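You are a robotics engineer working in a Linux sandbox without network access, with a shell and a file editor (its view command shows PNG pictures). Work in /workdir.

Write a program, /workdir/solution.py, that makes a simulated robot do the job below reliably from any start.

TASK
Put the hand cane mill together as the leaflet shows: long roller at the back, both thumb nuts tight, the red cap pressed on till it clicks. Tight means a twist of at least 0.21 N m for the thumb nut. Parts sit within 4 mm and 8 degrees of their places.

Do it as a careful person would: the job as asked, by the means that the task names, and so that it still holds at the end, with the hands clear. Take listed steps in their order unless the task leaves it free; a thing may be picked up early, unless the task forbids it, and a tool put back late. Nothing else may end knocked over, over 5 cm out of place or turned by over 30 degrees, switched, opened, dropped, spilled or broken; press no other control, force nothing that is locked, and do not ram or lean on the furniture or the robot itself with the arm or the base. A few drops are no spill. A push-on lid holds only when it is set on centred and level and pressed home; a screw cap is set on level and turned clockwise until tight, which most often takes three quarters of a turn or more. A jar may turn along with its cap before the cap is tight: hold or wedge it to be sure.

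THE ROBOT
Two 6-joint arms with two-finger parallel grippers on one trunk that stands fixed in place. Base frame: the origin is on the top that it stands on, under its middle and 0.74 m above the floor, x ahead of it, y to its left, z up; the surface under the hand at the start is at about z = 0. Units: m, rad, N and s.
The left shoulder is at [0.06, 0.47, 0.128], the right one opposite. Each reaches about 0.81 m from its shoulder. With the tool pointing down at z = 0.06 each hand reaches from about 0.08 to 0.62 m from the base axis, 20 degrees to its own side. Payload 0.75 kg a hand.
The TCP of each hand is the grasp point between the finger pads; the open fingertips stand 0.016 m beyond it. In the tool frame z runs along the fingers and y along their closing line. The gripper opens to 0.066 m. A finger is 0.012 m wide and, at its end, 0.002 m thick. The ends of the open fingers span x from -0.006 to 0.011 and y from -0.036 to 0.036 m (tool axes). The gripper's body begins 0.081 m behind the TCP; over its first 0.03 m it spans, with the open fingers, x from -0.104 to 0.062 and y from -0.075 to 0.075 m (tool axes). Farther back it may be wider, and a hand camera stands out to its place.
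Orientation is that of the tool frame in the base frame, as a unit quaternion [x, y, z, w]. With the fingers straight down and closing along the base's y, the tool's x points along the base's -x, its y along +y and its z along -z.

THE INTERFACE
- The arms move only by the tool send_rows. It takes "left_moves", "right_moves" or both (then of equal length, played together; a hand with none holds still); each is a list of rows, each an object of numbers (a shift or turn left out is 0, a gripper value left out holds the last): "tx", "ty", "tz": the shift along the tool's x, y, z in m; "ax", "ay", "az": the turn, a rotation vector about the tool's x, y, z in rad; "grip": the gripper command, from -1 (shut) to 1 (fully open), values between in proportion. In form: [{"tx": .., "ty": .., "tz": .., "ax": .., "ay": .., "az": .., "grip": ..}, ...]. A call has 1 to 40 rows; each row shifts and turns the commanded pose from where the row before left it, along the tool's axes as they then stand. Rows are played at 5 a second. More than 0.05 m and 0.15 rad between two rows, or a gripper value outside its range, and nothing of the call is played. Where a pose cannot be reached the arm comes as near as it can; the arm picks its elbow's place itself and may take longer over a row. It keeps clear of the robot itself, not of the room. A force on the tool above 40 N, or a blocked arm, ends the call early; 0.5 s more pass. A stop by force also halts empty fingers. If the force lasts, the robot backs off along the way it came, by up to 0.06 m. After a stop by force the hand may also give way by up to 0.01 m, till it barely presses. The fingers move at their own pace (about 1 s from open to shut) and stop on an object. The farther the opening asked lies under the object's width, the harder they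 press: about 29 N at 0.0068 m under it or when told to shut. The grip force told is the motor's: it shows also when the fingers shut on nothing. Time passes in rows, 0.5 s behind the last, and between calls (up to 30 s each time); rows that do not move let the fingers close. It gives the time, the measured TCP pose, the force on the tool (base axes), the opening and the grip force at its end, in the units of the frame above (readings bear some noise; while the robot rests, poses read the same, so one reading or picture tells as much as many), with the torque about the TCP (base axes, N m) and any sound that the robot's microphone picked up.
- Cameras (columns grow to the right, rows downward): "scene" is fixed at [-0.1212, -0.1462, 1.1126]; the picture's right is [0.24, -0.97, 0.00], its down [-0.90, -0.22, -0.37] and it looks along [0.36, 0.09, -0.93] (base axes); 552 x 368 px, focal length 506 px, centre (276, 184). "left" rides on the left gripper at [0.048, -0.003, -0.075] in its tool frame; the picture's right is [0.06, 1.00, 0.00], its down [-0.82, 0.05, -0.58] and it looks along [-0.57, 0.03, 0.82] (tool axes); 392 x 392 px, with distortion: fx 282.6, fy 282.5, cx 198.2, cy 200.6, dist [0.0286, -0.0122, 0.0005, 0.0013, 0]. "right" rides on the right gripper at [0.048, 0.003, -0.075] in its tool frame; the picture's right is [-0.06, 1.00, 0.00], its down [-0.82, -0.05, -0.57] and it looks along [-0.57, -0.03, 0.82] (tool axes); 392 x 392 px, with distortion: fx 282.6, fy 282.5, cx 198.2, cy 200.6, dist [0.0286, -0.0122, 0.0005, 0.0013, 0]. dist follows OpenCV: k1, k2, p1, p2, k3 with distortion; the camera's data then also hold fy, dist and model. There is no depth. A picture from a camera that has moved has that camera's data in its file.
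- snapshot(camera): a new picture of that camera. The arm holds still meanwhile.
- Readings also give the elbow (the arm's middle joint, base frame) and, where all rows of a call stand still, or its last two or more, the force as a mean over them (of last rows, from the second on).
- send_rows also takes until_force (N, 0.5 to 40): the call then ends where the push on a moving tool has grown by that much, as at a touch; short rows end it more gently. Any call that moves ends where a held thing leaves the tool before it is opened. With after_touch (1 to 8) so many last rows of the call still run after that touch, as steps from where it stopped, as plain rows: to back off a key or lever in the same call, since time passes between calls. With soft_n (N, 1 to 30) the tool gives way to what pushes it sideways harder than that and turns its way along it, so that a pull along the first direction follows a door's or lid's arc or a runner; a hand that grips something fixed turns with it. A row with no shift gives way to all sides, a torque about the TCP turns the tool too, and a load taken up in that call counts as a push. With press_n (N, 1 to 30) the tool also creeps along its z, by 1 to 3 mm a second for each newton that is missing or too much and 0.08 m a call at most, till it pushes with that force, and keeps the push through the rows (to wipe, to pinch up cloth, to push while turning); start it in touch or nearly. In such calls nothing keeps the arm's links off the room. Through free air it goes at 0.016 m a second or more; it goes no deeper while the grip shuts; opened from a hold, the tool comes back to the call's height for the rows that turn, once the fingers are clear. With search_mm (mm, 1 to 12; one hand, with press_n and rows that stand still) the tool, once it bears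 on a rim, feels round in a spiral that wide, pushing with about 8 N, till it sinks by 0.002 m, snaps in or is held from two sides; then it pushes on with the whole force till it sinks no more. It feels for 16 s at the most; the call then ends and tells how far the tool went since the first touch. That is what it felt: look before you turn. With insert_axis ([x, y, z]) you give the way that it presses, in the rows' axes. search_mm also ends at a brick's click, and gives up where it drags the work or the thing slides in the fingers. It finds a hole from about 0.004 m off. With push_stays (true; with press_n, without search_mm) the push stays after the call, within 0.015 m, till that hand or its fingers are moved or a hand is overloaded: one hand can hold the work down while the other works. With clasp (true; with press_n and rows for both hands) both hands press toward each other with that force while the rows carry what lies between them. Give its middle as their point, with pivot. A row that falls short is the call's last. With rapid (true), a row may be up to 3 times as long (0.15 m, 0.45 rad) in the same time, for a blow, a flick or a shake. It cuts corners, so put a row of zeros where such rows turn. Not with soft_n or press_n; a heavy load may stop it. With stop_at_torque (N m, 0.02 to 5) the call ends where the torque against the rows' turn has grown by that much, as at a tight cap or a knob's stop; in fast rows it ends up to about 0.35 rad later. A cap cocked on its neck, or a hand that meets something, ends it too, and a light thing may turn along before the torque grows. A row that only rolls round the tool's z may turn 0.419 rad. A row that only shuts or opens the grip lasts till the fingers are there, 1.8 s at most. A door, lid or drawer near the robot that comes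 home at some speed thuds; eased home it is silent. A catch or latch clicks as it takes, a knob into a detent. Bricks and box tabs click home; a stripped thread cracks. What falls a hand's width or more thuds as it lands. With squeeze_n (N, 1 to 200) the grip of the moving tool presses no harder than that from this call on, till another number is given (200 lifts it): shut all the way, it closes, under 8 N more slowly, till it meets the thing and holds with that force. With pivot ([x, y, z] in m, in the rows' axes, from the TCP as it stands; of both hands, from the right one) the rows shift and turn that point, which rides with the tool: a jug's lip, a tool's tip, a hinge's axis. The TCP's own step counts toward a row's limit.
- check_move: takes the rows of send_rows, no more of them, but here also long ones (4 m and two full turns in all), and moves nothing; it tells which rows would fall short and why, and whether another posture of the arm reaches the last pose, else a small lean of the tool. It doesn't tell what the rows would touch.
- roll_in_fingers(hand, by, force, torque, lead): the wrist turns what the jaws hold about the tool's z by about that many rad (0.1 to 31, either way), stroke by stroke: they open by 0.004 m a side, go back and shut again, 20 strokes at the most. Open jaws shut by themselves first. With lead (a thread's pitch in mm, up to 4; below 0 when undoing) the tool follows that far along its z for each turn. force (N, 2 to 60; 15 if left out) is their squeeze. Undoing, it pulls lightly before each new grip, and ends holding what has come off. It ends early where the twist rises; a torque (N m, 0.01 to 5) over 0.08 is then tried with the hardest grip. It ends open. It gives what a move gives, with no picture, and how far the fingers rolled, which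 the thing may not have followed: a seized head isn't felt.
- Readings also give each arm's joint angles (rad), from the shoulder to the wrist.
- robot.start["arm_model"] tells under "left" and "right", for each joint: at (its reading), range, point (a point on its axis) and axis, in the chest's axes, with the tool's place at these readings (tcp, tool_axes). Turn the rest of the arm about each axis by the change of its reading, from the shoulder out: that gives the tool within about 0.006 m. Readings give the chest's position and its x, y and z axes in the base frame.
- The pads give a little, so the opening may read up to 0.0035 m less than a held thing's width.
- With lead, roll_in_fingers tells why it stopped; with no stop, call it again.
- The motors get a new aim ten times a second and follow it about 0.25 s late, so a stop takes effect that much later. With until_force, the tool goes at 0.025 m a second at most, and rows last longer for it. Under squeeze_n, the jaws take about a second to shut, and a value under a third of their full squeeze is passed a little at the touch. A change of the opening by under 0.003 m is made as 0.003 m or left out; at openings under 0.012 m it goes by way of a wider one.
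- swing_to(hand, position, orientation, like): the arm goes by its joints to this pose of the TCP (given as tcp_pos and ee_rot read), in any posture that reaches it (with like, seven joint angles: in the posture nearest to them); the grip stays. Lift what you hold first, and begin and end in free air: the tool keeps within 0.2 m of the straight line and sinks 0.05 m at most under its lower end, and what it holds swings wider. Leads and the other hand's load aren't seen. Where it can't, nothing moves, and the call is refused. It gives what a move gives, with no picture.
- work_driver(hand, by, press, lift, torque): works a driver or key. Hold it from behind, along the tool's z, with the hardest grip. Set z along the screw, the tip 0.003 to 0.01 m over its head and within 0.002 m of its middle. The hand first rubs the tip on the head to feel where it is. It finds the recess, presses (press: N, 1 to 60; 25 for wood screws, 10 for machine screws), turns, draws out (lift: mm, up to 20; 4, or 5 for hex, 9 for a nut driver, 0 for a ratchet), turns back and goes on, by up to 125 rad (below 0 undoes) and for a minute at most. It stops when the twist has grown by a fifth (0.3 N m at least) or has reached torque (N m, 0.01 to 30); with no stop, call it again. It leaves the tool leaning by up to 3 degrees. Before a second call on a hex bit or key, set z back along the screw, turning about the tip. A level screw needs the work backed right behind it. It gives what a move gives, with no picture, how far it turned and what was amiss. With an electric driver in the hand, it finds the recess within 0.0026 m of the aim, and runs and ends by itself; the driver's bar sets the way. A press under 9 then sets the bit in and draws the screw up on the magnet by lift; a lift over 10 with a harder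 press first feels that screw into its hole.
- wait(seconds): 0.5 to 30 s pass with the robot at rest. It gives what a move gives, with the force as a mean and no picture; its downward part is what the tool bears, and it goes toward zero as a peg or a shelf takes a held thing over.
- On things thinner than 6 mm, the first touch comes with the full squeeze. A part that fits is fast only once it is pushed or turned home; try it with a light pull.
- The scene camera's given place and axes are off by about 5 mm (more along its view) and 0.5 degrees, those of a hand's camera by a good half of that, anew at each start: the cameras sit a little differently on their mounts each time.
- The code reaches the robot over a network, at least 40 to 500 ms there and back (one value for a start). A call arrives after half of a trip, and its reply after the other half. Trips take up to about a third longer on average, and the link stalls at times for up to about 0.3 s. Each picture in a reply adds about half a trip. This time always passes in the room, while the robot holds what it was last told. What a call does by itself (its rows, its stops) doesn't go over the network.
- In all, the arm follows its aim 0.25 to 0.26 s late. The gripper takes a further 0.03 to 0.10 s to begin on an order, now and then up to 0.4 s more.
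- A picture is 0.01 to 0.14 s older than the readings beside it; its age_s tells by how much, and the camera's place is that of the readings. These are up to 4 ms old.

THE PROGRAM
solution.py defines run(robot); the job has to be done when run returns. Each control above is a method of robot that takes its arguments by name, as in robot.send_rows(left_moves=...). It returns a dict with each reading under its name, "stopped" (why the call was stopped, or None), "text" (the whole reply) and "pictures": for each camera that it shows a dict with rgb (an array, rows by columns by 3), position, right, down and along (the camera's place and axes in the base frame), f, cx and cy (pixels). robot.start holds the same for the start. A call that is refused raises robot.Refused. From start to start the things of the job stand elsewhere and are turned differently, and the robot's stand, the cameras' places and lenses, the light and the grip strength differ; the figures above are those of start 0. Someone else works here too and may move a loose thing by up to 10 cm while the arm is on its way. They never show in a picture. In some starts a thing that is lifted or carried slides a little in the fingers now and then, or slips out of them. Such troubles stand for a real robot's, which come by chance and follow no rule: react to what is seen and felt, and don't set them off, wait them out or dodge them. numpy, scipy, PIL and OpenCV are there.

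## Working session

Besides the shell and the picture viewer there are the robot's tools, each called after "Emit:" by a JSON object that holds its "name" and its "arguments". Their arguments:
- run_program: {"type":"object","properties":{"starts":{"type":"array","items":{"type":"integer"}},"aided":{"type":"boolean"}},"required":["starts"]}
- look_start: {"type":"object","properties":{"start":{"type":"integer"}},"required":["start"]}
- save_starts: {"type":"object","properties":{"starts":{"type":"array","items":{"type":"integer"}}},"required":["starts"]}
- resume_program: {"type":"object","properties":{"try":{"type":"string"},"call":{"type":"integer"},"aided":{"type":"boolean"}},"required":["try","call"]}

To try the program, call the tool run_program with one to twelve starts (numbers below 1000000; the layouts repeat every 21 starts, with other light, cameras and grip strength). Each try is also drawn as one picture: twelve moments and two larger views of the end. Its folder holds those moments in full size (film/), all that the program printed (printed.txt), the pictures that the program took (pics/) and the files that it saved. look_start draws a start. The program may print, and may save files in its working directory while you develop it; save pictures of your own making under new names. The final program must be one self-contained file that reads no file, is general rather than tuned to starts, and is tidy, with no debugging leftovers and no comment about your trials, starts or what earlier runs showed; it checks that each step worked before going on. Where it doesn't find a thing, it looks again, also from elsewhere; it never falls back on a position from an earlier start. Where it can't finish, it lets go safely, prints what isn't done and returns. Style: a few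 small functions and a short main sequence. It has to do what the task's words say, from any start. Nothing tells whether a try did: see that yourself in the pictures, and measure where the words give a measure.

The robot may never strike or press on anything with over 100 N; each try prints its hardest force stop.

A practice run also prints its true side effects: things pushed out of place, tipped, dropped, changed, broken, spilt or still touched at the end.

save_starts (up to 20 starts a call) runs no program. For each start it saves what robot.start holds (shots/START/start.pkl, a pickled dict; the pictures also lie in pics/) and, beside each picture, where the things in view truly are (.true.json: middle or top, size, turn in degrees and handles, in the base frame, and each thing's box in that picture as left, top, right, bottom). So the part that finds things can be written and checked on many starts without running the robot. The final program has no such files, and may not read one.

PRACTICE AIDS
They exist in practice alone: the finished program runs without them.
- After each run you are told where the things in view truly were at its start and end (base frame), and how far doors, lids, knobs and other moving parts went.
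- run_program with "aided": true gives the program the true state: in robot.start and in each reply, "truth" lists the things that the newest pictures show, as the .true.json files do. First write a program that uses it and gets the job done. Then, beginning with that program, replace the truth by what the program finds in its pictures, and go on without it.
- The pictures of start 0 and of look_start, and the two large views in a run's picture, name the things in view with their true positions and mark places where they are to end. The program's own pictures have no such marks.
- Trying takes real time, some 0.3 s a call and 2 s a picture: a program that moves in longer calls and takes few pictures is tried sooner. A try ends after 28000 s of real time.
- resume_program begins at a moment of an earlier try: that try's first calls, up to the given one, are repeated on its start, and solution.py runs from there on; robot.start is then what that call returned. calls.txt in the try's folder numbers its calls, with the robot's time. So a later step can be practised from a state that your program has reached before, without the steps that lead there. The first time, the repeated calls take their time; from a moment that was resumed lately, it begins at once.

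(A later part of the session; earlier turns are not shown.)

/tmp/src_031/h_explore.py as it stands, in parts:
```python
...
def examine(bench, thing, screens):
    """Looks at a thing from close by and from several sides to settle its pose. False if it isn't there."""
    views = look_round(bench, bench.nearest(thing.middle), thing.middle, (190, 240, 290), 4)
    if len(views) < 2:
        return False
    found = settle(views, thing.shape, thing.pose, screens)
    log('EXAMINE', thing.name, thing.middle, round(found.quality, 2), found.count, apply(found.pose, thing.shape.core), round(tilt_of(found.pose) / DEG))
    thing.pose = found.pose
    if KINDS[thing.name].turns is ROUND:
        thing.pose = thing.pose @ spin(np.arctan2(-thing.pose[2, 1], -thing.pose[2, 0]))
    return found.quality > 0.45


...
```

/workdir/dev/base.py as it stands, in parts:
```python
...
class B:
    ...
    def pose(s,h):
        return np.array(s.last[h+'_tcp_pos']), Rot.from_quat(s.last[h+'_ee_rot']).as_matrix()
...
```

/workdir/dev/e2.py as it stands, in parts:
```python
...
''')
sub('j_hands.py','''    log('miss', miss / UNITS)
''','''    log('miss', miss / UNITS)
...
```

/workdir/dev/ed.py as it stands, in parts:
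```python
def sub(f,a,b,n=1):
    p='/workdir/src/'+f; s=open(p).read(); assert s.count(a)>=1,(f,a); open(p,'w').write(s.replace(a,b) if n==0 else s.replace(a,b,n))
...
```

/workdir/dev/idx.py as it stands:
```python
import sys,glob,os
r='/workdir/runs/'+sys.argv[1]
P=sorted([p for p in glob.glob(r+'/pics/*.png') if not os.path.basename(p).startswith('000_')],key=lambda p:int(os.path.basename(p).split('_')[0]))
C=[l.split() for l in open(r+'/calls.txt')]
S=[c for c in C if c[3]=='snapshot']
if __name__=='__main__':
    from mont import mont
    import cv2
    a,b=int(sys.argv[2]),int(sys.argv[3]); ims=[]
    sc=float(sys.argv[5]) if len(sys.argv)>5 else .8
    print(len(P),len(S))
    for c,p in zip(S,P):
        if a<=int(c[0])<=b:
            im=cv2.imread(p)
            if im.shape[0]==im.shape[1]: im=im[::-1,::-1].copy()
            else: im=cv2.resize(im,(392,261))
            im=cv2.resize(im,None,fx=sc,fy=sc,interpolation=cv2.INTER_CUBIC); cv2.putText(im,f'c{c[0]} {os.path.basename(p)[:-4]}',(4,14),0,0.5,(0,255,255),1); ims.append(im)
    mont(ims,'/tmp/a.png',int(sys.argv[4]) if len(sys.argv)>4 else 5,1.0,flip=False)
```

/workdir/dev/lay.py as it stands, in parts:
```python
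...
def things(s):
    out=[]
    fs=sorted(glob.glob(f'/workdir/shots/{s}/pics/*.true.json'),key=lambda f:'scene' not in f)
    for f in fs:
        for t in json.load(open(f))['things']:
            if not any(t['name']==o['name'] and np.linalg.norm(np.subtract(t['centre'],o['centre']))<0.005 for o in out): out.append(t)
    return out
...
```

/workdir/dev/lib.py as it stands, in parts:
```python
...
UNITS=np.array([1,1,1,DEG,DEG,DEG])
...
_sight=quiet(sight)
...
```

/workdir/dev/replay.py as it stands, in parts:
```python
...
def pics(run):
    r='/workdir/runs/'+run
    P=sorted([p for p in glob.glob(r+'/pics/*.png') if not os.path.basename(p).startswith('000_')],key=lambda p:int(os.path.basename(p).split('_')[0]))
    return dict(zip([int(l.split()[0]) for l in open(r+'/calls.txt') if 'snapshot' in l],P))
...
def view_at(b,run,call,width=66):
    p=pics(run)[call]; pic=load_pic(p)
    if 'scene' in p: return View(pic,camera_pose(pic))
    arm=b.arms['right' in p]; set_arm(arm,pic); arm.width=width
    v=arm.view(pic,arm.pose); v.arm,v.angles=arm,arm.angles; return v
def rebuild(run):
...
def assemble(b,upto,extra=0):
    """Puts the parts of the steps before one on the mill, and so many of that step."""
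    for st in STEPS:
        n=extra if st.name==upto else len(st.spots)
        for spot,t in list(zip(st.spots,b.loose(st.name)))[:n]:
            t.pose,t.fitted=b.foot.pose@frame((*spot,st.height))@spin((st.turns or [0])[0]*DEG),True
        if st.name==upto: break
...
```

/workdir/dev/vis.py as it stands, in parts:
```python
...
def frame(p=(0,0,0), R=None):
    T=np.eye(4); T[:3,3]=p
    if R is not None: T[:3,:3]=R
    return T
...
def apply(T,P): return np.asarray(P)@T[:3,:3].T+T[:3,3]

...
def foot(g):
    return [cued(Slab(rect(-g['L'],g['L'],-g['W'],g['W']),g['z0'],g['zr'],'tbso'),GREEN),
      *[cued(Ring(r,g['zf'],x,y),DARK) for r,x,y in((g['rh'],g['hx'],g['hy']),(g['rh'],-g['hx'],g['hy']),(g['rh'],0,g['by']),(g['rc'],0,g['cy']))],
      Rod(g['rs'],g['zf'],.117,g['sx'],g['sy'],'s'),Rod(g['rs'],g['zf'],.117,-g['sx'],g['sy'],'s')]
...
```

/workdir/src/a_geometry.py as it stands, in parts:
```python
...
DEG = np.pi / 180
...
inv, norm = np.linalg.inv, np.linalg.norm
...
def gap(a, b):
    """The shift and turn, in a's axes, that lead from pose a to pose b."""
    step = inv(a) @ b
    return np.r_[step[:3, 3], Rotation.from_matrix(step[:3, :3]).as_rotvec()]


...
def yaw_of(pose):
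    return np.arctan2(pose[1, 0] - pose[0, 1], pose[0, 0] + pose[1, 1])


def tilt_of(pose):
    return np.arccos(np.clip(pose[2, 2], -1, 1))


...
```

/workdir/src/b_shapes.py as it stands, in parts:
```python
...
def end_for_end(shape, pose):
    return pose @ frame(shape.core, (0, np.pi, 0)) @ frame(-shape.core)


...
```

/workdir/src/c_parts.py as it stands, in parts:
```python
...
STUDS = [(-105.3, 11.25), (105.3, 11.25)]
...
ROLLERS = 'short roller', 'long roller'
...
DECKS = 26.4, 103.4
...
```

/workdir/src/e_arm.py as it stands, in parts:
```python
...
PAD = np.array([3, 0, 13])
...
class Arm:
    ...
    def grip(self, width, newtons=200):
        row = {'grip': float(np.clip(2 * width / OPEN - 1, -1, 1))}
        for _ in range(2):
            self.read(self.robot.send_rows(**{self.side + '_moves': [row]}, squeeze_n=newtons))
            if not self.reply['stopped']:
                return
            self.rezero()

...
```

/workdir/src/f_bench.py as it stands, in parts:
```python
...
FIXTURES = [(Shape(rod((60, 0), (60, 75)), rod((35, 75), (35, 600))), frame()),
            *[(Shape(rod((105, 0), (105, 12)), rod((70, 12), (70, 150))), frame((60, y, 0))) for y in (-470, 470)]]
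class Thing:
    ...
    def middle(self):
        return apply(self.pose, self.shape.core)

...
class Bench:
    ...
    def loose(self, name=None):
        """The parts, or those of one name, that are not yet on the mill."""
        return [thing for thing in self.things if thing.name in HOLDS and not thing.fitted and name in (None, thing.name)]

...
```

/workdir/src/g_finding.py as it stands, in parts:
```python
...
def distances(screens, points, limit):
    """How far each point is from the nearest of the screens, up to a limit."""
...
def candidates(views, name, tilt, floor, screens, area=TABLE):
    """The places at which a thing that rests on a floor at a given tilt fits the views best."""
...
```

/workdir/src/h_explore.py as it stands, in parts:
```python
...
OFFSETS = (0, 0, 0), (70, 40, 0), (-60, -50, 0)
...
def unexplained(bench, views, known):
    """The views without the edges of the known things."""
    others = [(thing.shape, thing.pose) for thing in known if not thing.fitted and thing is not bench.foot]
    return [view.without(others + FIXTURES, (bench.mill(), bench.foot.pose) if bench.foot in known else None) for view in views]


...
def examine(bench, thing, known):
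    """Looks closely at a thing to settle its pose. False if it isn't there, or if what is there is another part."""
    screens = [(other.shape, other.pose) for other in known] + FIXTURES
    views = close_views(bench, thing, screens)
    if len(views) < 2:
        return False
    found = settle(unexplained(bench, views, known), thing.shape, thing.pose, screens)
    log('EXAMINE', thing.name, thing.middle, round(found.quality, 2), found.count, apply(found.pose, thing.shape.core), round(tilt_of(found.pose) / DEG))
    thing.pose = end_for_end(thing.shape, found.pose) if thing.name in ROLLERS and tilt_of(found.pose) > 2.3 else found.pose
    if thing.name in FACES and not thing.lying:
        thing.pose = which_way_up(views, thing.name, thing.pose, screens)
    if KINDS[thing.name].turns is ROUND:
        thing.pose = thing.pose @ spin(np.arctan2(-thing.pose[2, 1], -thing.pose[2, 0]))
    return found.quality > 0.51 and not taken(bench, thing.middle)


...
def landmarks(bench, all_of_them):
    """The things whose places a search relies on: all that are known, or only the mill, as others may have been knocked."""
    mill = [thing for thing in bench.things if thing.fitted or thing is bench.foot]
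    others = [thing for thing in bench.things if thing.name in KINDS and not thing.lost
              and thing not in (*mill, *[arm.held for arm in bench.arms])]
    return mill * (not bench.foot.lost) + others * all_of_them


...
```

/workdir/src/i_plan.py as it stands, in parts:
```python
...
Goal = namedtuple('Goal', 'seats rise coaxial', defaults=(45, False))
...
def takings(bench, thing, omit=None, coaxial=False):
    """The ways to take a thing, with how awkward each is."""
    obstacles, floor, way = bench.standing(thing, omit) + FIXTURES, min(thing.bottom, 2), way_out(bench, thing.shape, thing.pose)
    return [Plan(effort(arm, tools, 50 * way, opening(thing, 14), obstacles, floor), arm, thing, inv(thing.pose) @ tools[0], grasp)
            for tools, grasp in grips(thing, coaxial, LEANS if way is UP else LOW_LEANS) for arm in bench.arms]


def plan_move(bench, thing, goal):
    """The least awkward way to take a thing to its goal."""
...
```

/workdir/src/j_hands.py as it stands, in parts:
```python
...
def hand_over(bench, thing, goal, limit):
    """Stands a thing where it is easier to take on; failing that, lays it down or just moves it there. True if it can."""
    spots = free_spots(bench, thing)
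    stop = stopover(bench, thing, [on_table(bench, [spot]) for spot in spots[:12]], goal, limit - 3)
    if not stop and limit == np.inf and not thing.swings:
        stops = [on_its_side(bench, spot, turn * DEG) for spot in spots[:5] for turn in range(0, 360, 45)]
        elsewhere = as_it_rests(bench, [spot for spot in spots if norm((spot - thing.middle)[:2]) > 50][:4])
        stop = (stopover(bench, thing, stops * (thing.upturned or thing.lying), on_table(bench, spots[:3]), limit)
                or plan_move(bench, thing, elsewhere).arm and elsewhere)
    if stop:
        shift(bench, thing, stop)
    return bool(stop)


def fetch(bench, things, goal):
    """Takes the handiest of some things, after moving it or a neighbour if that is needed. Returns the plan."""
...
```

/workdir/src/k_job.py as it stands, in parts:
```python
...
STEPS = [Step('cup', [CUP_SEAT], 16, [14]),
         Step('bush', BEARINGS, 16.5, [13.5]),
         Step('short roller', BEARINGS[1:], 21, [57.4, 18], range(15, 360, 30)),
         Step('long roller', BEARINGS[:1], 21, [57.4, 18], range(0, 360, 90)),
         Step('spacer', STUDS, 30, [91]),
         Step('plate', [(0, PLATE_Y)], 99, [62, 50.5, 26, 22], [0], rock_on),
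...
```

```bash
cd /workdir/dev; cat replay.py; python3 idx.py 056_start107 565 603 6 0.75; cp /tmp/a.png /tmp/m107.png; python3 idx.py 056_start112 425 448 6 0.75; cp /tmp/a.png /tmp/m112.png; tail -22 ../runs/056_start112/calls.txt | tr '\n' ';'; grep -n swing_to ../runs/056_start117/calls.txt | tr '\n' ';'
```

```text
"""Rebuilds the calibration and the things of a built run from its pictures."""
from lib import *
import lib
lib.log=lambda *a:None
def pics(run):
    r='/workdir/runs/'+run
    P=sorted([p for p in glob.glob(r+'/pics/*.png') if not os.path.basename(p).startswith('000_')],key=lambda p:int(os.path.basename(p).split('_')[0]))
    return dict(zip([int(l.split()[0]) for l in open(r+'/calls.txt') if 'snapshot' in l],P))
class Fake:
    class Refused(Exception): pass
    def __init__(s,start): s.start=start
def set_arm(arm,pic):
    pose=camera_pose(pic)@inv(arm.mount0); pose[:3,3]+=arm.shift; arm.angles=arm.solve(pose)
def view_at(b,run,call,width=66):
    p=pics(run)[call]; pic=load_pic(p)
    if 'scene' in p: return View(pic,camera_pose(pic))
    arm=b.arms['right' in p]; set_arm(arm,pic); arm.width=width
    v=arm.view(pic,arm.pose); v.arm,v.angles=arm,arm.angles; return v
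def rebuild(run):
    f=f'/tmp/bench_{run}.pkl'
    b=Bench(Fake(pickle.load(open(f'/workdir/shots/{run.split("start")[1]}/start.pkl','rb'))))
    for a in b.arms: a.mount0=a.mount
    keep=('zero','shift','shoulder','mount')
    if os.path.exists(f):
        A,T=pickle.load(open(f,'rb'))
        for a,v in zip(b.arms,A): vars(a).update(v)
        b.things=[Thing(*t) for t in T]; return b
    Q=list(pics(run).items())
    def look(arm):
        c,p=Q.pop(0); assert arm.side in p,(c,p); return view_at(b,run,c)
    def snapshot(camera):
        c,p=Q.pop(0); assert 'scene' in p; return {'pictures':{'scene':load_pic(p)}}
    def follow(self,path,pace=30,free=True): self.angles=path[-1]-self.zero
    b.robot.snapshot=snapshot; Arm.look=look; Arm.follow=follow; Arm.rezero=lambda s:None; Arm.grip=lambda *a,**k:None
    lib._explore(b); print('explored till',Q[0])
    pickle.dump(([{k:getattr(a,k) for k in keep} for a in b.arms],[(t.name,t.pose) for t in b.things]),open(f,'wb'))
    return b
def assemble(b,upto,extra=0):
    """Puts the parts of the steps before one on the mill, and so many of that step."""
    for st in STEPS:
        n=extra if st.name==upto else len(st.spots)
        for spot,t in list(zip(st.spots,b.loose(st.name)))[:n]:
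            t.pose,t.fitted=b.foot.pose@frame((*spot,st.height))@spin((st.turns or [0])[0]*DEG),True
        if st.name==upto: break
if __name__=='__main__':
    for run in sys.argv[1:]:
        b=rebuild(run); print(run,[(t.name,t.middle.round()) for t in b.things][:6])
155 155
116 116
427 900.3 s send_rows;428 901.7 s send_rows;429 903.1 s send_rows;430 904.4 s send_rows;431 905.8 s send_rows;432 907.1 s send_rows;433 908.5 s send_rows;434 908.8 s snapshot;435 910.5 s send_rows;436 915.3 s send_rows;437 915.6 s snapshot;438 917.4 s send_rows;439 926.2 s send_rows;440 927.8 s send_rows;441 928.1 s snapshot;442 929.4 s send_rows;443 933.7 s send_rows;444 934.0 s snapshot;445 940.9 s send_rows;446 941.2 s snapshot;447 944.1 s send_rows;448 946.9 s send_rows;2:2 1.0 s swing_to;4:4 2.0 s swing_to;622:622 1195.9 s swing_to;665:665 1290.1 s swing_to;738:738 1424.2 s swing_to;781:781 1517.4 s swing_to;864:864 1660.4 s swing_to;
```

View /tmp/m107.png

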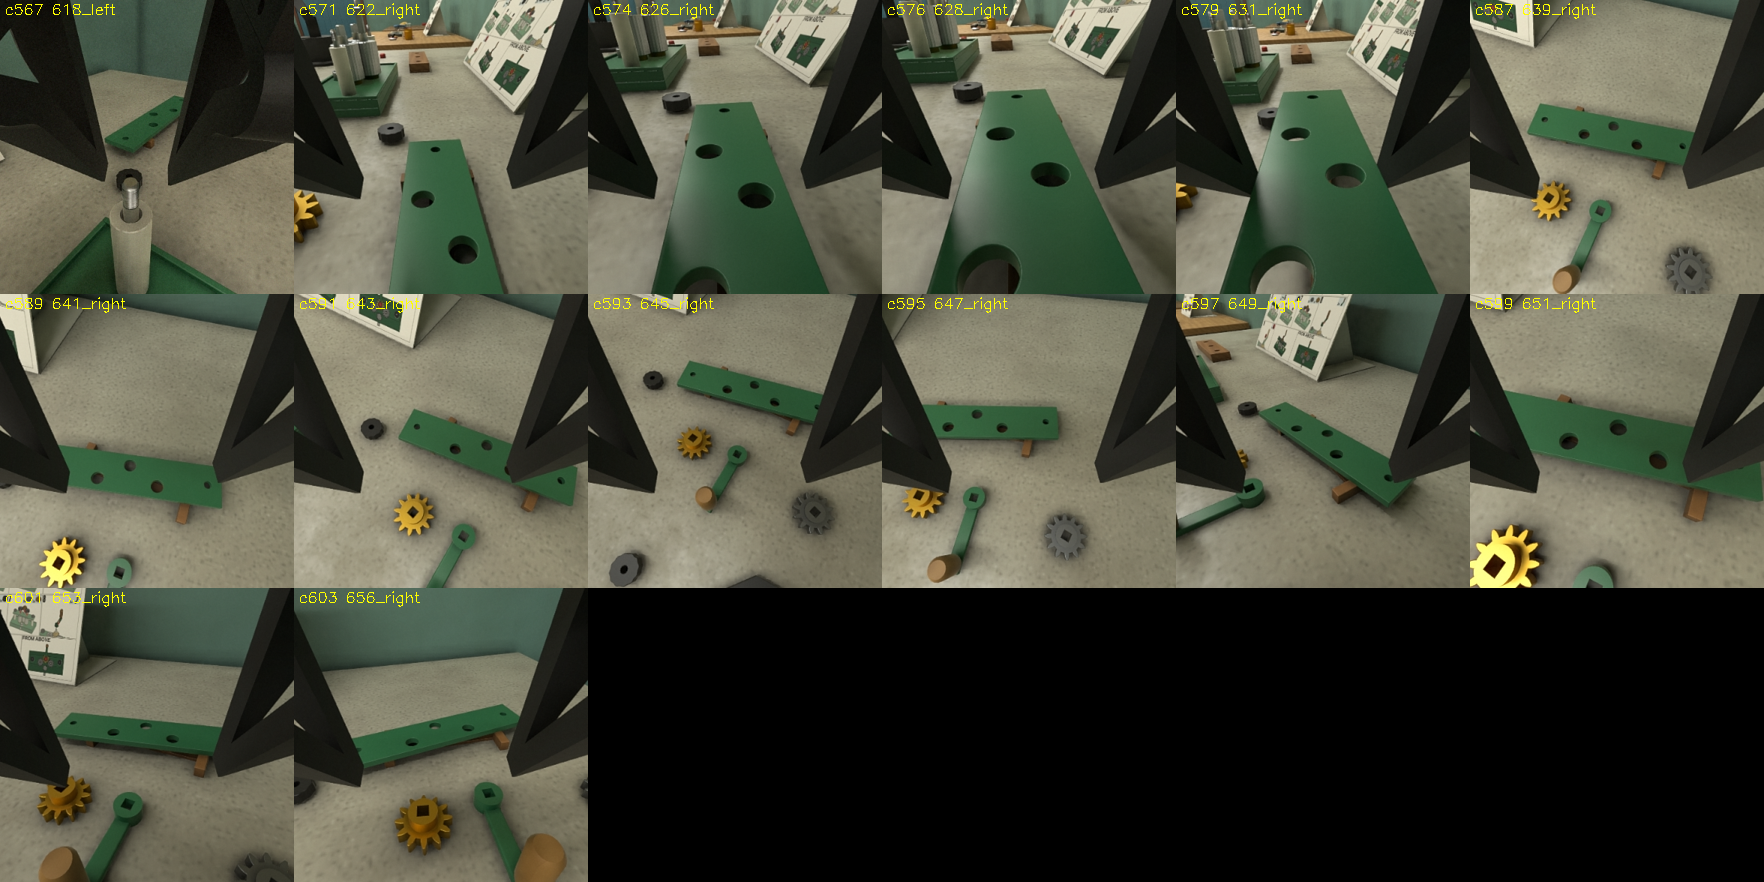

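View /tmp/m112.png

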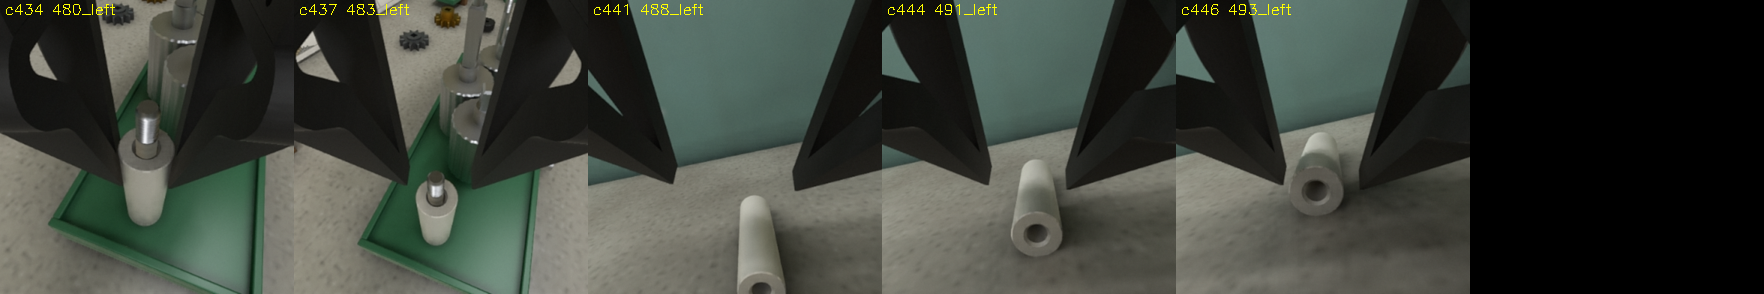

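Emit:
{"name": "save_starts", "arguments": {"starts": [107,112,117]}}

```text
shots/107: start.pkl, pics/000_scene.true.json, pics/000_right.true.json, pics/000_left.true.json
shots/112: start.pkl, pics/000_scene.true.json, pics/000_right.true.json, pics/000_left.true.json
shots/117: start.pkl, pics/000_scene.true.json, pics/000_right.true.json, pics/000_left.true.json
```

```bash
cd /workdir/dev; export OMP_NUM_THREADS=1 OPENBLAS_NUM_THREADS=1; python3 - <<'EOF'
from ed import *
import inspect,ed; print(inspect.getsource(ed))
EOF
(timeout 400 python3 replay.py 056_start107 056_start117 > /tmp/r1.txt 2>&1 &) ; timeout 400 python3 replay.py 056_start112; python3 idx.py 056_start117 850 960 10 0.46; cp /tmp/a.png /tmp/m117.png; cat /tmp/r1.txt; sed -n 95,167p ../src/b_shapes.py
```

```text
def sub(f,a,b,n=1):
    p='/workdir/src/'+f; s=open(p).read(); assert s.count(a)>=1,(f,a); open(p,'w').write(s.replace(a,b) if n==0 else s.replace(a,b,n))
def between(f,a,b,new):
    p='/workdir/src/'+f; s=open(p).read(); i=s.index(a); j=s.index(b,i); open(p,'w').write(s[:i]+new+s[j:])

explored till (105, '/workdir/runs/056_start112/pics/132_left.png')
056_start112 [('foot', array([205., 154.,  13.])), ('leaflet', array([611.,  13., 138.])), ('wall', array([801.,  24., 300.])), ('plate', array([ 435., -259.,   18.])), ('rack', array([403., 382.,  10.])), ('crank', array([ 309., -276.,    3.]))]
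289 289
        points = ends[i, 1] - along * (reached[i] - marks)[:, None]
        beside = points + 0.2 * unit(np.cross(points - eye, along))
        inner = (i < solid_count) & self.hides(eye, 3 * beside - 2 * eye, 0)
        shown = ~self.hides(eye, np.where((i < solid_count)[:, None], beside, points), -0.1)
        return points[shown], along[shown], np.where(inner, ANY, cues[i])[shown]


def merged(parts):
    """One shape made of several, given as (shape, pose)."""
    return Shape(*[solid.moved(pose) for shape, pose in parts for solid in shape.solids],
                 marks=[(apply(pose, loop), cue) for shape, pose in parts for loop, cue in shape.marks],
                 skins=[skin.moved(pose) for shape, pose in parts for skin in shape.skins])


def resting(shape, attitude, spot):
    """The pose, turned like the attitude, in which a shape has its core over a spot and its lowest point as high."""
    under = np.r_[apply(attitude, shape.core)[:2], apply(attitude, shape.points)[:, 2].min()]
    return frame(spot - under) @ attitude


def end_for_end(shape, pose):
    return pose @ frame(shape.core, (0, np.pi, 0)) @ frame(-shape.core)


def circle(radius, z, x=0, y=0, sides=40):
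    angles = np.arange(sides) * 2 * np.pi / sides
    return np.c_[x + radius * np.cos(angles), y + radius * np.sin(angles), np.full(sides, z)]


def square(side, z):
    return np.array([[1, 1, 0], [-1, 1, 0], [-1, -1, 0], [1, -1, 0]]) * side / 2 + [0, 0, z]


def rod(*rings, at=(0, 0), cue=ANY):
    """A round body through rings given as (radius, height)."""
    return Solid(np.vstack([circle(radius, z, *at) for radius, z in rings]), cue)


def box(xs, ys, zs, cue=ANY):
    return Solid(list(itertools.product(xs, ys, zs)), cue)


FINGER = [(-1.7, 8.2, -0.06, 1.65, 16.1), (-14.8, 15.4, 3.6, 17.6, -20), (-26, 21, 6.6, 32, -50), (-16, 16, 9, 38, -81)]


def fingers(width, sections=FINGER):
    """Both fingers, from their cross-sections: the spans in x and y at each z."""
    return [Solid([(x, side * (width / 2 + y), z) for *spans, z in sections
                   for x, y in itertools.product(spans[:2], spans[2:])], DARK) for side in (-1, 1)]


HAND_BODY = (box((-30, 30), (-75, 75), (-108, -81)), box((30, 62), (-13, 13), (-100, -72)),
             box((-114, -30), (-23, 23), (-142, -98)), box((-42, 25), (-35, 35), (-235, -108)))
UPPER_ARM = Shape(box((-25, 30), (-35, 35), (130, 330)), box((-25, 90), (-45, 45), (265, 335)))
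FOREARM = Shape(box((-28, 28), (-40, 40), (0, 320)))


@lru_cache
def hand(width):
    return Shape(*fingers(width), *HAND_BODY)


def clearance(movers, obstacles):
    """The least distance between two sets of (shape, pose), up to 30; the table counts too."""
    least, middles = 30, np.array([apply(place, other.middle) for other, place in obstacles])
    for shape, pose in movers:
        corners, back = apply(pose, shape.points), inv(pose)
        least = min(least, corners[:, 2].min() + 8)
        for (other, place), apart in zip(obstacles, shape.distance(apply(back, middles))):
            if apart < other.radius + least and other.distance(apply(inv(place) @ pose, [shape.middle]))[0] < shape.radius + least:
                least = min(least, shape.distance(apply(back @ place, other.cloud)).min(),
                            other.distance(apply(inv(place), corners)).min())
    return least
```

View /tmp/m117.png

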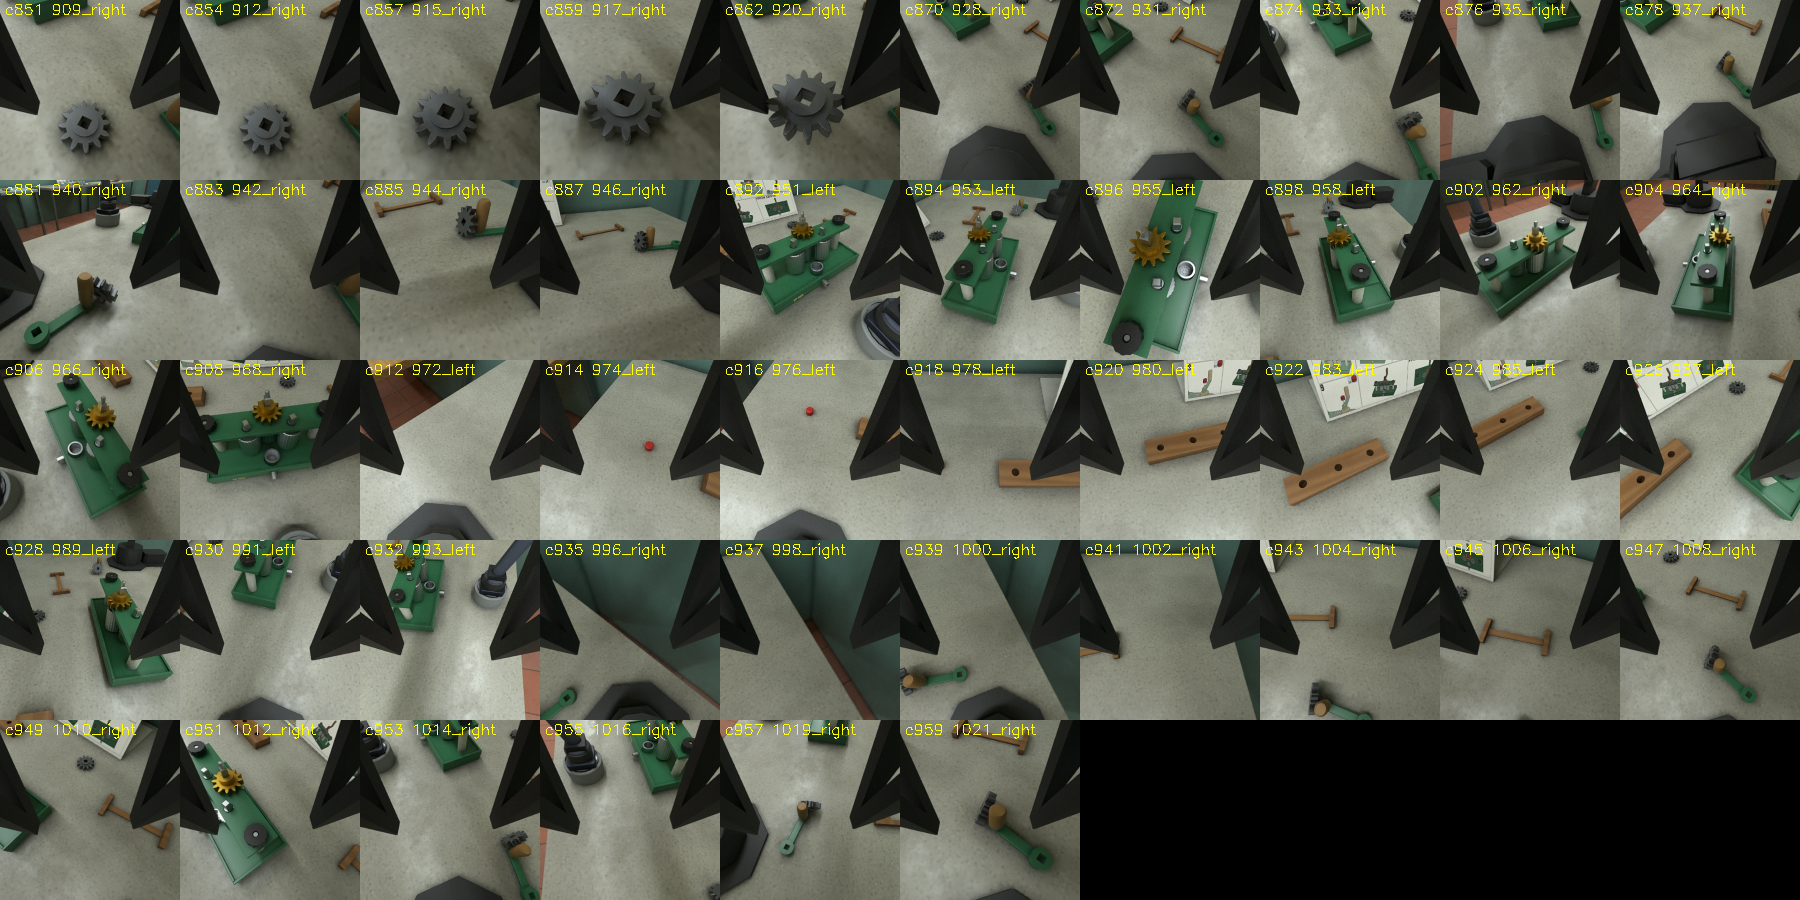

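```bash
cd /workdir/dev; export OMP_NUM_THREADS=1 OPENBLAS_NUM_THREADS=1; cat /tmp/r1.txt; python3 - <<'EOF'
from ed import *
sub('j_hands.py',"stops * (thing.upturned or thing.lying)","stops if thing.upturned or thing.lying else []")
EOF
cat > t51.py <<'EOF'
from replay import *
lib.log=print
run='056_start107'; b=rebuild(run); assemble(b,'plate'); t=b.loose('plate')[0]; print('was',t.middle,yaw_of(t.pose)/DEG); t.lost=True
V=[view_at(b,run,c) for c in (587,589,591,593,595)]; known=landmarks(b,True); scr=[(o.shape,o.pose) for o in known]+FIXTURES
sp=t.middle*[1,1,0]; U=unexplained(b,V,known)
C=sorted([c for fl in (0,14,*DECKS) for c in candidates(U,'plate',0,fl,scr,(sp-150,sp+150))],key=lambda c:-c.score)
print([(round(c.score,1),c.thing.middle.round(),round(yaw_of(c.thing.pose)/DEG)) for c in C[:4]])
lib.close_views=lambda *a:[view_at(b,run,c) for c in (597,599,601,603)]; lib.settle=lib._settle
t.pose=C[0].thing.pose; print(lib.examine(b,t,known),t.pose)
EOF
cat > t52.py <<'EOF'
from replay import *
lib.log=print
run='056_start112'; b=rebuild(run); S=b.loose('spacer'); print([(s.middle,s.lying) for s in S])
t=[s for s in S if s.lying][0]; b.things.remove(t); assemble(b,'spacer',0); b.things.append(t)
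o=[s for s in S if s is not t][0]; o.pose=min((b.foot.pose@frame((*s,30)) for s in STUDS),key=lambda p:norm(p[:2,3]-(190,257))); o.fitted=True
st=STEPS[4]; goal=Goal(partial(seats_for,b,st),st.ledges[0]+15,False)
def show(): 
    p=plan_move(b,t,goal); T=sorted(takings(b,t),key=lambda p:p.cost)
    print('  middle',t.middle,'tilt',tilt_of(t.pose)/DEG,'bottom',t.bottom,'plan',p.cost,'takings',[(round(x.cost,1),round(tilt_of(x.grasp)/DEG)) for x in T[:6]]); return p
show()
arm=b.arms[0]
for c,w,span,sg in ((441,56,25,(6,6,1.5,.012,.012,.1)),(444,36,8,(2,2,1.2,.007,.007,.04)),(446,36,8,(1,1,1.2,.007,.007,.04))):
    v=view_at(b,run,c,w); arm.look=lambda:v; lib._sight(b,arm,t,span,sg); p=show()
    print('  pad in thing',apply(inv(t.pose)@arm.pose,PAD),'pad',apply(arm.pose,PAD),'joints',arm.joints,'tilt',tilt_of(arm.pose)/DEG,'lowest',arm.lowest)
    T=min(takings(b,t),key=lambda p:norm(gap(arm.pose,t.pose@p.grip)*[0.02,0.02,0.02,1,1,1])); print('  miss',gap(frame(PAD),inv(arm.pose)@t.pose@T.grip@frame(PAD))/UNITS,T.cost,apply(t.pose@T.grip,PAD))
EOF
timeout 300 python3 t52.py; timeout 250 python3 t51.py; cat /tmp/r1.txt
```

```text
explored till (108, '/workdir/runs/056_start107/pics/136_left.png')
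056_start107 [('foot', array([271.,  55.,  13.])), ('leaflet', array([620.,  91., 138.])), ('wall', array([810.,  97., 300.])), ('plate', array([ 391., -328.,   18.])), ('rack', array([396., 332.,  10.])), ('crank', array([ 242., -343.,    3.]))]
Traceback (most recent call last):
  File "/workdir/dev/replay.py", line 47, in <module>
    b=rebuild(run); print(run,[(t.name,t.middle.round()) for t in b.things][:6])
  File "/workdir/dev/replay.py", line 35, in rebuild
    lib._explore(b); print('explored till',Q[0])
    ~~~~~~~~~~~~^^^
  File "/workdir/dev/lib.py", line 95, in g
    try: return f(*a,**k)
                ~^^^^^^^^
  File "/workdir/src/h_explore.py", line 102, in explore
    views += [view for arm in bench.arms for view in survey(bench, arm, offset)]
                                                     ~~~~~~^^^^^^^^^^^^^^^^^^^^
  File "/workdir/src/h_explore.py", line 39, in survey
    return look_at(bench, arm, (SURVEY + offset) * [1, np.sign(arm.shoulder[1]), 1])
  File "/workdir/src/h_explore.py", line 35, in look_at
    return tour(bench, arm, [goal for target in targets for goal in itertools.islice(viewpoints(bench, arm, target, (330, 380)), 1)])
  File "/workdir/src/f_bench.py", line 191, in tour
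    views.append(arm.look())
                 ~~~~~~~~^^
  File "/workdir/dev/replay.py", line 30, in look
    c,p=Q.pop(0); assert arm.side in p,(c,p); return view_at(b,run,c)
                         ^^^^^^^^^^^^^
AssertionError: (110, '/workdir/runs/056_start117/pics/138_left.png')
[(array([394.93, 583.59,  34.5 ]), np.False_), (array([545.91, 416.21,  11.  ]), np.True_)]
  middle [545.91 416.21  11.  ] tilt 90.0 bottom 0.0 plan 18.077696068224014 takings [(np.float64(1.9), 90), (np.float64(1.9), 90), (np.float64(3.5), 70), (np.float64(3.5), 110), (np.float64(3.7), 70), (np.float64(6.3), 90)]
SIGHT spacer 0.78 150 [-0.31 -1.93 -3.97]
  middle [545.59 414.73   6.77] tilt 90.43836526451213 bottom -4.493925579096083 plan 21.155666544823475 takings [(np.float64(2.6), 90), (np.float64(2.7), 90), (np.float64(4.4), 70), (np.float64(4.4), 70), (np.float64(4.4), 110), (np.float64(8.0), 90)]
  pad in thing [-51.41  -1.35  53.71] pad [525.96 415.57  58.04] joints [-0.3   0.19  2.06  1.05  0.48 -1.1 ] tilt 137.73862344324678 lowest 44.59958455407964
  miss [ 32.86 -15.05  39.81   0.64   3.25   0.03] 11.957374789973983 [526.23 414.89   4.28]
SIGHT spacer 0.78 228 [-0.13  0.35 -0.77]
  middle [545.45 415.11   6.15] tilt 90.19147380556669 bottom -4.9685020467678305 plan 22.397472999300756 takings [(np.float64(2.8), 90), (np.float64(2.8), 90), (np.float64(4.5), 70), (np.float64(4.6), 110), (np.float64(4.6), 70), (np.float64(8.4), 90)]
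  pad in thing [-21.97   0.69  55.08] pad [524.82 413.91  28.05] joints [-0.3   0.26  2.1   1.25  0.43 -1.3 ] tilt 137.6112400313387 lowest 17.36170003542104
  miss [14.21 -5.1  18.99  0.02 -0.1  -0.3 ] inf [526.13 415.25   3.86]
SIGHT spacer 0.73 244 [ 0.86 -0.18 -0.77]
  middle [546.31 414.92   5.54] tilt 89.92233222878457 bottom -5.5046102316551755 plan inf takings [(np.float64(2.9), 90), (np.float64(3.0), 90), (np.float64(4.8), 110), (np.float64(4.8), 70), (np.float64(4.9), 70), (np.float64(9.0), 90)]
  pad in thing [-1.35  2.22 54.92] pad [525.96 412.21   6.92] joints [-0.3   0.31  2.11  1.38  0.41 -1.45] tilt 137.6280944621194 lowest -3.778920211432279
  miss [ 1.87  1.79  3.89 -0.09  0.21 -0.46] inf [526.98 415.06   3.35]
was [ 391.23 -328.22   18.  ] -93.34601063255252
[(np.float64(11.6), array([ 396., -321.,   18.]), -82), (np.float64(11.5), array([ 397., -321.,    4.]), -82), (np.float64(11.5), array([ 397., -321.,    4.]), -82), (np.float64(9.8), array([ 397., -321.,    4.]), 98)]
EXAMINE plate [ 396.42 -320.97   18.  ] 0.96 944 [ 396.65 -321.41   14.83] 1
True [[   0.14    0.99    0.02  396.58]
 [  -0.99    0.14   -0.   -321.4 ]
 [  -0.01   -0.02    1.     10.83]
 [   0.      0.      0.      1.  ]]
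explored till (108, '/workdir/runs/056_start107/pics/136_left.png')
056_start107 [('foot', array([271.,  55.,  13.])), ('leaflet', array([620.,  91., 138.])), ('wall', array([810.,  97., 300.])), ('plate', array([ 391., -328.,   18.])), ('rack', array([396., 332.,  10.])), ('crank', array([ 242., -343.,    3.]))]
Traceback (most recent call last):
  File "/workdir/dev/replay.py", line 47, in <module>
    b=rebuild(run); print(run,[(t.name,t.middle.round()) for t in b.things][:6])
  File "/workdir/dev/replay.py", line 35, in rebuild
    lib._explore(b); print('explored till',Q[0])
    ~~~~~~~~~~~~^^^
  File "/workdir/dev/lib.py", line 95, in g
    try: return f(*a,**k)
                ~^^^^^^^^
  File "/workdir/src/h_explore.py", line 102, in explore
    views += [view for arm in bench.arms for view in survey(bench, arm, offset)]
                                                     ~~~~~~^^^^^^^^^^^^^^^^^^^^
  File "/workdir/src/h_explore.py", line 39, in survey
    return look_at(bench, arm, (SURVEY + offset) * [1, np.sign(arm.shoulder[1]), 1])
  File "/workdir/src/h_explore.py", line 35, in look_at
    return tour(bench, arm, [goal for target in targets for goal in itertools.islice(viewpoints(bench, arm, target, (330, 380)), 1)])
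  File "/workdir/src/f_bench.py", line 191, in tour
    views.append(arm.look())
                 ~~~~~~~~^^
  File "/workdir/dev/replay.py", line 30, in look
    c,p=Q.pop(0); assert arm.side in p,(c,p); return view_at(b,run,c)
                         ^^^^^^^^^^^^^
AssertionError: (110, '/workdir/runs/056_start117/pics/138_left.png')
```

```bash
cd /workdir/dev; export OMP_NUM_THREADS=1 OPENBLAS_NUM_THREADS=1; cat > t53.py <<'EOF'
from replay import *
lib.OFFSETS=lib.OFFSETS[:1]; lib.tell_rollers=lambda b:None
b=rebuild('056_start117'); print([(t.name,t.middle.round(),t.lost) for t in b.things])
EOF
(timeout 400 python3 t53.py > /tmp/r2.txt 2>&1 &)
cat >> t51.py <<'EOF'
st=STEPS[5]; goal=Goal(partial(seats_for,b,st),st.ledges[0]+15,False); lib.log=lambda *a:None
print('plan',plan_move(b,t,goal).cost)
for c in C[1:4:2]:
    t.pose=c.thing.pose; print(lib.examine(b,t,known),t.middle,tilt_of(t.pose)/DEG,'plan',plan_move(b,t,goal).cost)
EOF
cat >> t52.py <<'EOF'
def shift(b,th,g):
    p=plan_move(b,th,g); th.pose=p.seat; print('SHIFT',th.name,p.arm.side,p.cost,th.middle,tilt_of(th.pose)/DEG,time.process_time())
lib.shift=shift; lib.take=lambda b,p,g:print('TAKE',p.arm.side,p.cost)
print(time.process_time()); lib.fetch(b,[t],goal)
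EOF
timeout 250 python3 t51.py | tail -3; timeout 300 python3 t52.py | tail -4; cat /tmp/r2.txt
```

```text
plan 16.079674725146752
True [ 396.65 -321.4    14.83] 1.0123823288222906 plan 16.082249467032938
True [ 396.67 -321.08   14.78] 178.98484658177375 plan inf
  miss [ 1.87  1.79  3.89 -0.09  0.21 -0.46] inf [526.98 415.06   3.35]
2.9199245
SHIFT spacer left 8.355704438349978 [120. -20.  11.] 90.0 10.128988447
TAKE right 14.25875854103057
```

```bash
cd /workdir/dev; export OMP_NUM_THREADS=1 OPENBLAS_NUM_THREADS=1; python3 - <<'EOF'
from ed import *
sub('h_explore.py',"    thing.pose = end_for_end(thing.shape, found.pose) if thing.name in ROLLERS and tilt_of(found.pose) > 2.3 else found.pose\n",
"    thing.pose = found.pose\n    if thing.name in ('plate', *ROLLERS) and tilt_of(thing.pose) > 2.3:\n        thing.pose = end_for_end(thing.shape, thing.pose)\n")
EOF
cat > t54.py <<'EOF'
from replay import *
lib.log=print; lib.settle=lib._settle
run='056_start117'; b=rebuild(run); b.things=[t for t in b.things if not t.lost]; assemble(b,'gear'); t=min(b.loose('gear'),key=lambda t:t.middle[1]); t.lost=True
TRUE=np.array([234,-348,25.]); P=pics(run)
known=landmarks(b,True); scr=[(o.shape,o.pose) for o in known]+FIXTURES
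if __name__=='__main__':
    V=[view_at(b,run,c) for c in (870,872,874,876,878)]; sp=np.array([190,-320,0])
    print('dist to screens',distances(scr,TRUE[None],30))
    for allk in (True,False):
        known=landmarks(b,allk); scr=[(o.shape,o.pose) for o in known]+FIXTURES; U=unexplained(b,V,known)
        C=sorted([c for tl in (0,90) for c in candidates(U,'gear',tl,0,scr,(sp-150,sp+150))],key=lambda c:-c.score)
        print(allk,[(round(c.score,1),(c.thing.middle-TRUE).round(),round(tilt_of(c.thing.pose)/DEG)) for c in C[:5]])
EOF
for i in $(seq 40); do [ -s /tmp/r2.txt ] && break; sleep 4; done; cat /tmp/r2.txt; timeout 300 python3 t54.py; python3 idx.py 056_start117 960 1132 12 0.38
```

```text
explored till (86, '/workdir/runs/056_start117/pics/109_left.png')
[('foot', array([215.,  30.,  13.]), False), ('leaflet', array([630.,  91., 138.]), False), ('wall', array([820.,  93., 300.]), False), ('plate', array([ 404., -259.,   18.]), False), ('rack', array([399., 319.,  10.]), False), ('crank', array([ 220., -402.,    3.]), False), ('drive gear', array([ 302., -182.,    6.]), False), ('bush', array([212., 282.,  18.]), False), ('bush', array([339., 161.,  18.]), False), ('bush', array([485., 441.,  18.]), False), ('cap', array([405., 577.,   8.]), False), ('nut', array([ 226., -165.,   11.]), False), ('nut', array([  16., -140.,   11.]), False), ('gear', array([ 143., -326.,    6.]), False), ('cup', array([106., 262.,  15.]), False), ('spacer', array([455.,  46.,  34.]), False), ('spacer', array([348., -44.,  34.]), False), ('long roller', array([529., 375.,  46.]), False), ('short roller', array([402., 241.,  53.]), False), ('short roller', array([408., 507.,  46.]), False), ('plate rest', array([ 404., -259.,    4.]), False), ('gear', array([300.,   0.,   6.]), True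)]
dist to screens [11.72]
True [(np.float64(1.9), array([109., 136.,  -0.]), 90), (np.float64(1.9), array([107., 134.,   0.]), 90), (np.float64(1.9), array([ 1., -3., -0.]), 90), (np.float64(1.8), array([-3., -3., -0.]), 90), (np.float64(1.8), array([ 3., -2., -0.]), 90)]
False [(np.float64(3.2), array([ 1., -2.,  0.]), 90), (np.float64(3.2), array([ 1., -2.,  0.]), 90), (np.float64(3.1), array([-15., -22.,  -0.]), 90), (np.float64(2.5), array([ 1., -2., -0.]), 90), (np.float64(2.4), array([-16., -15.,   0.]), 90)]
289 289
```

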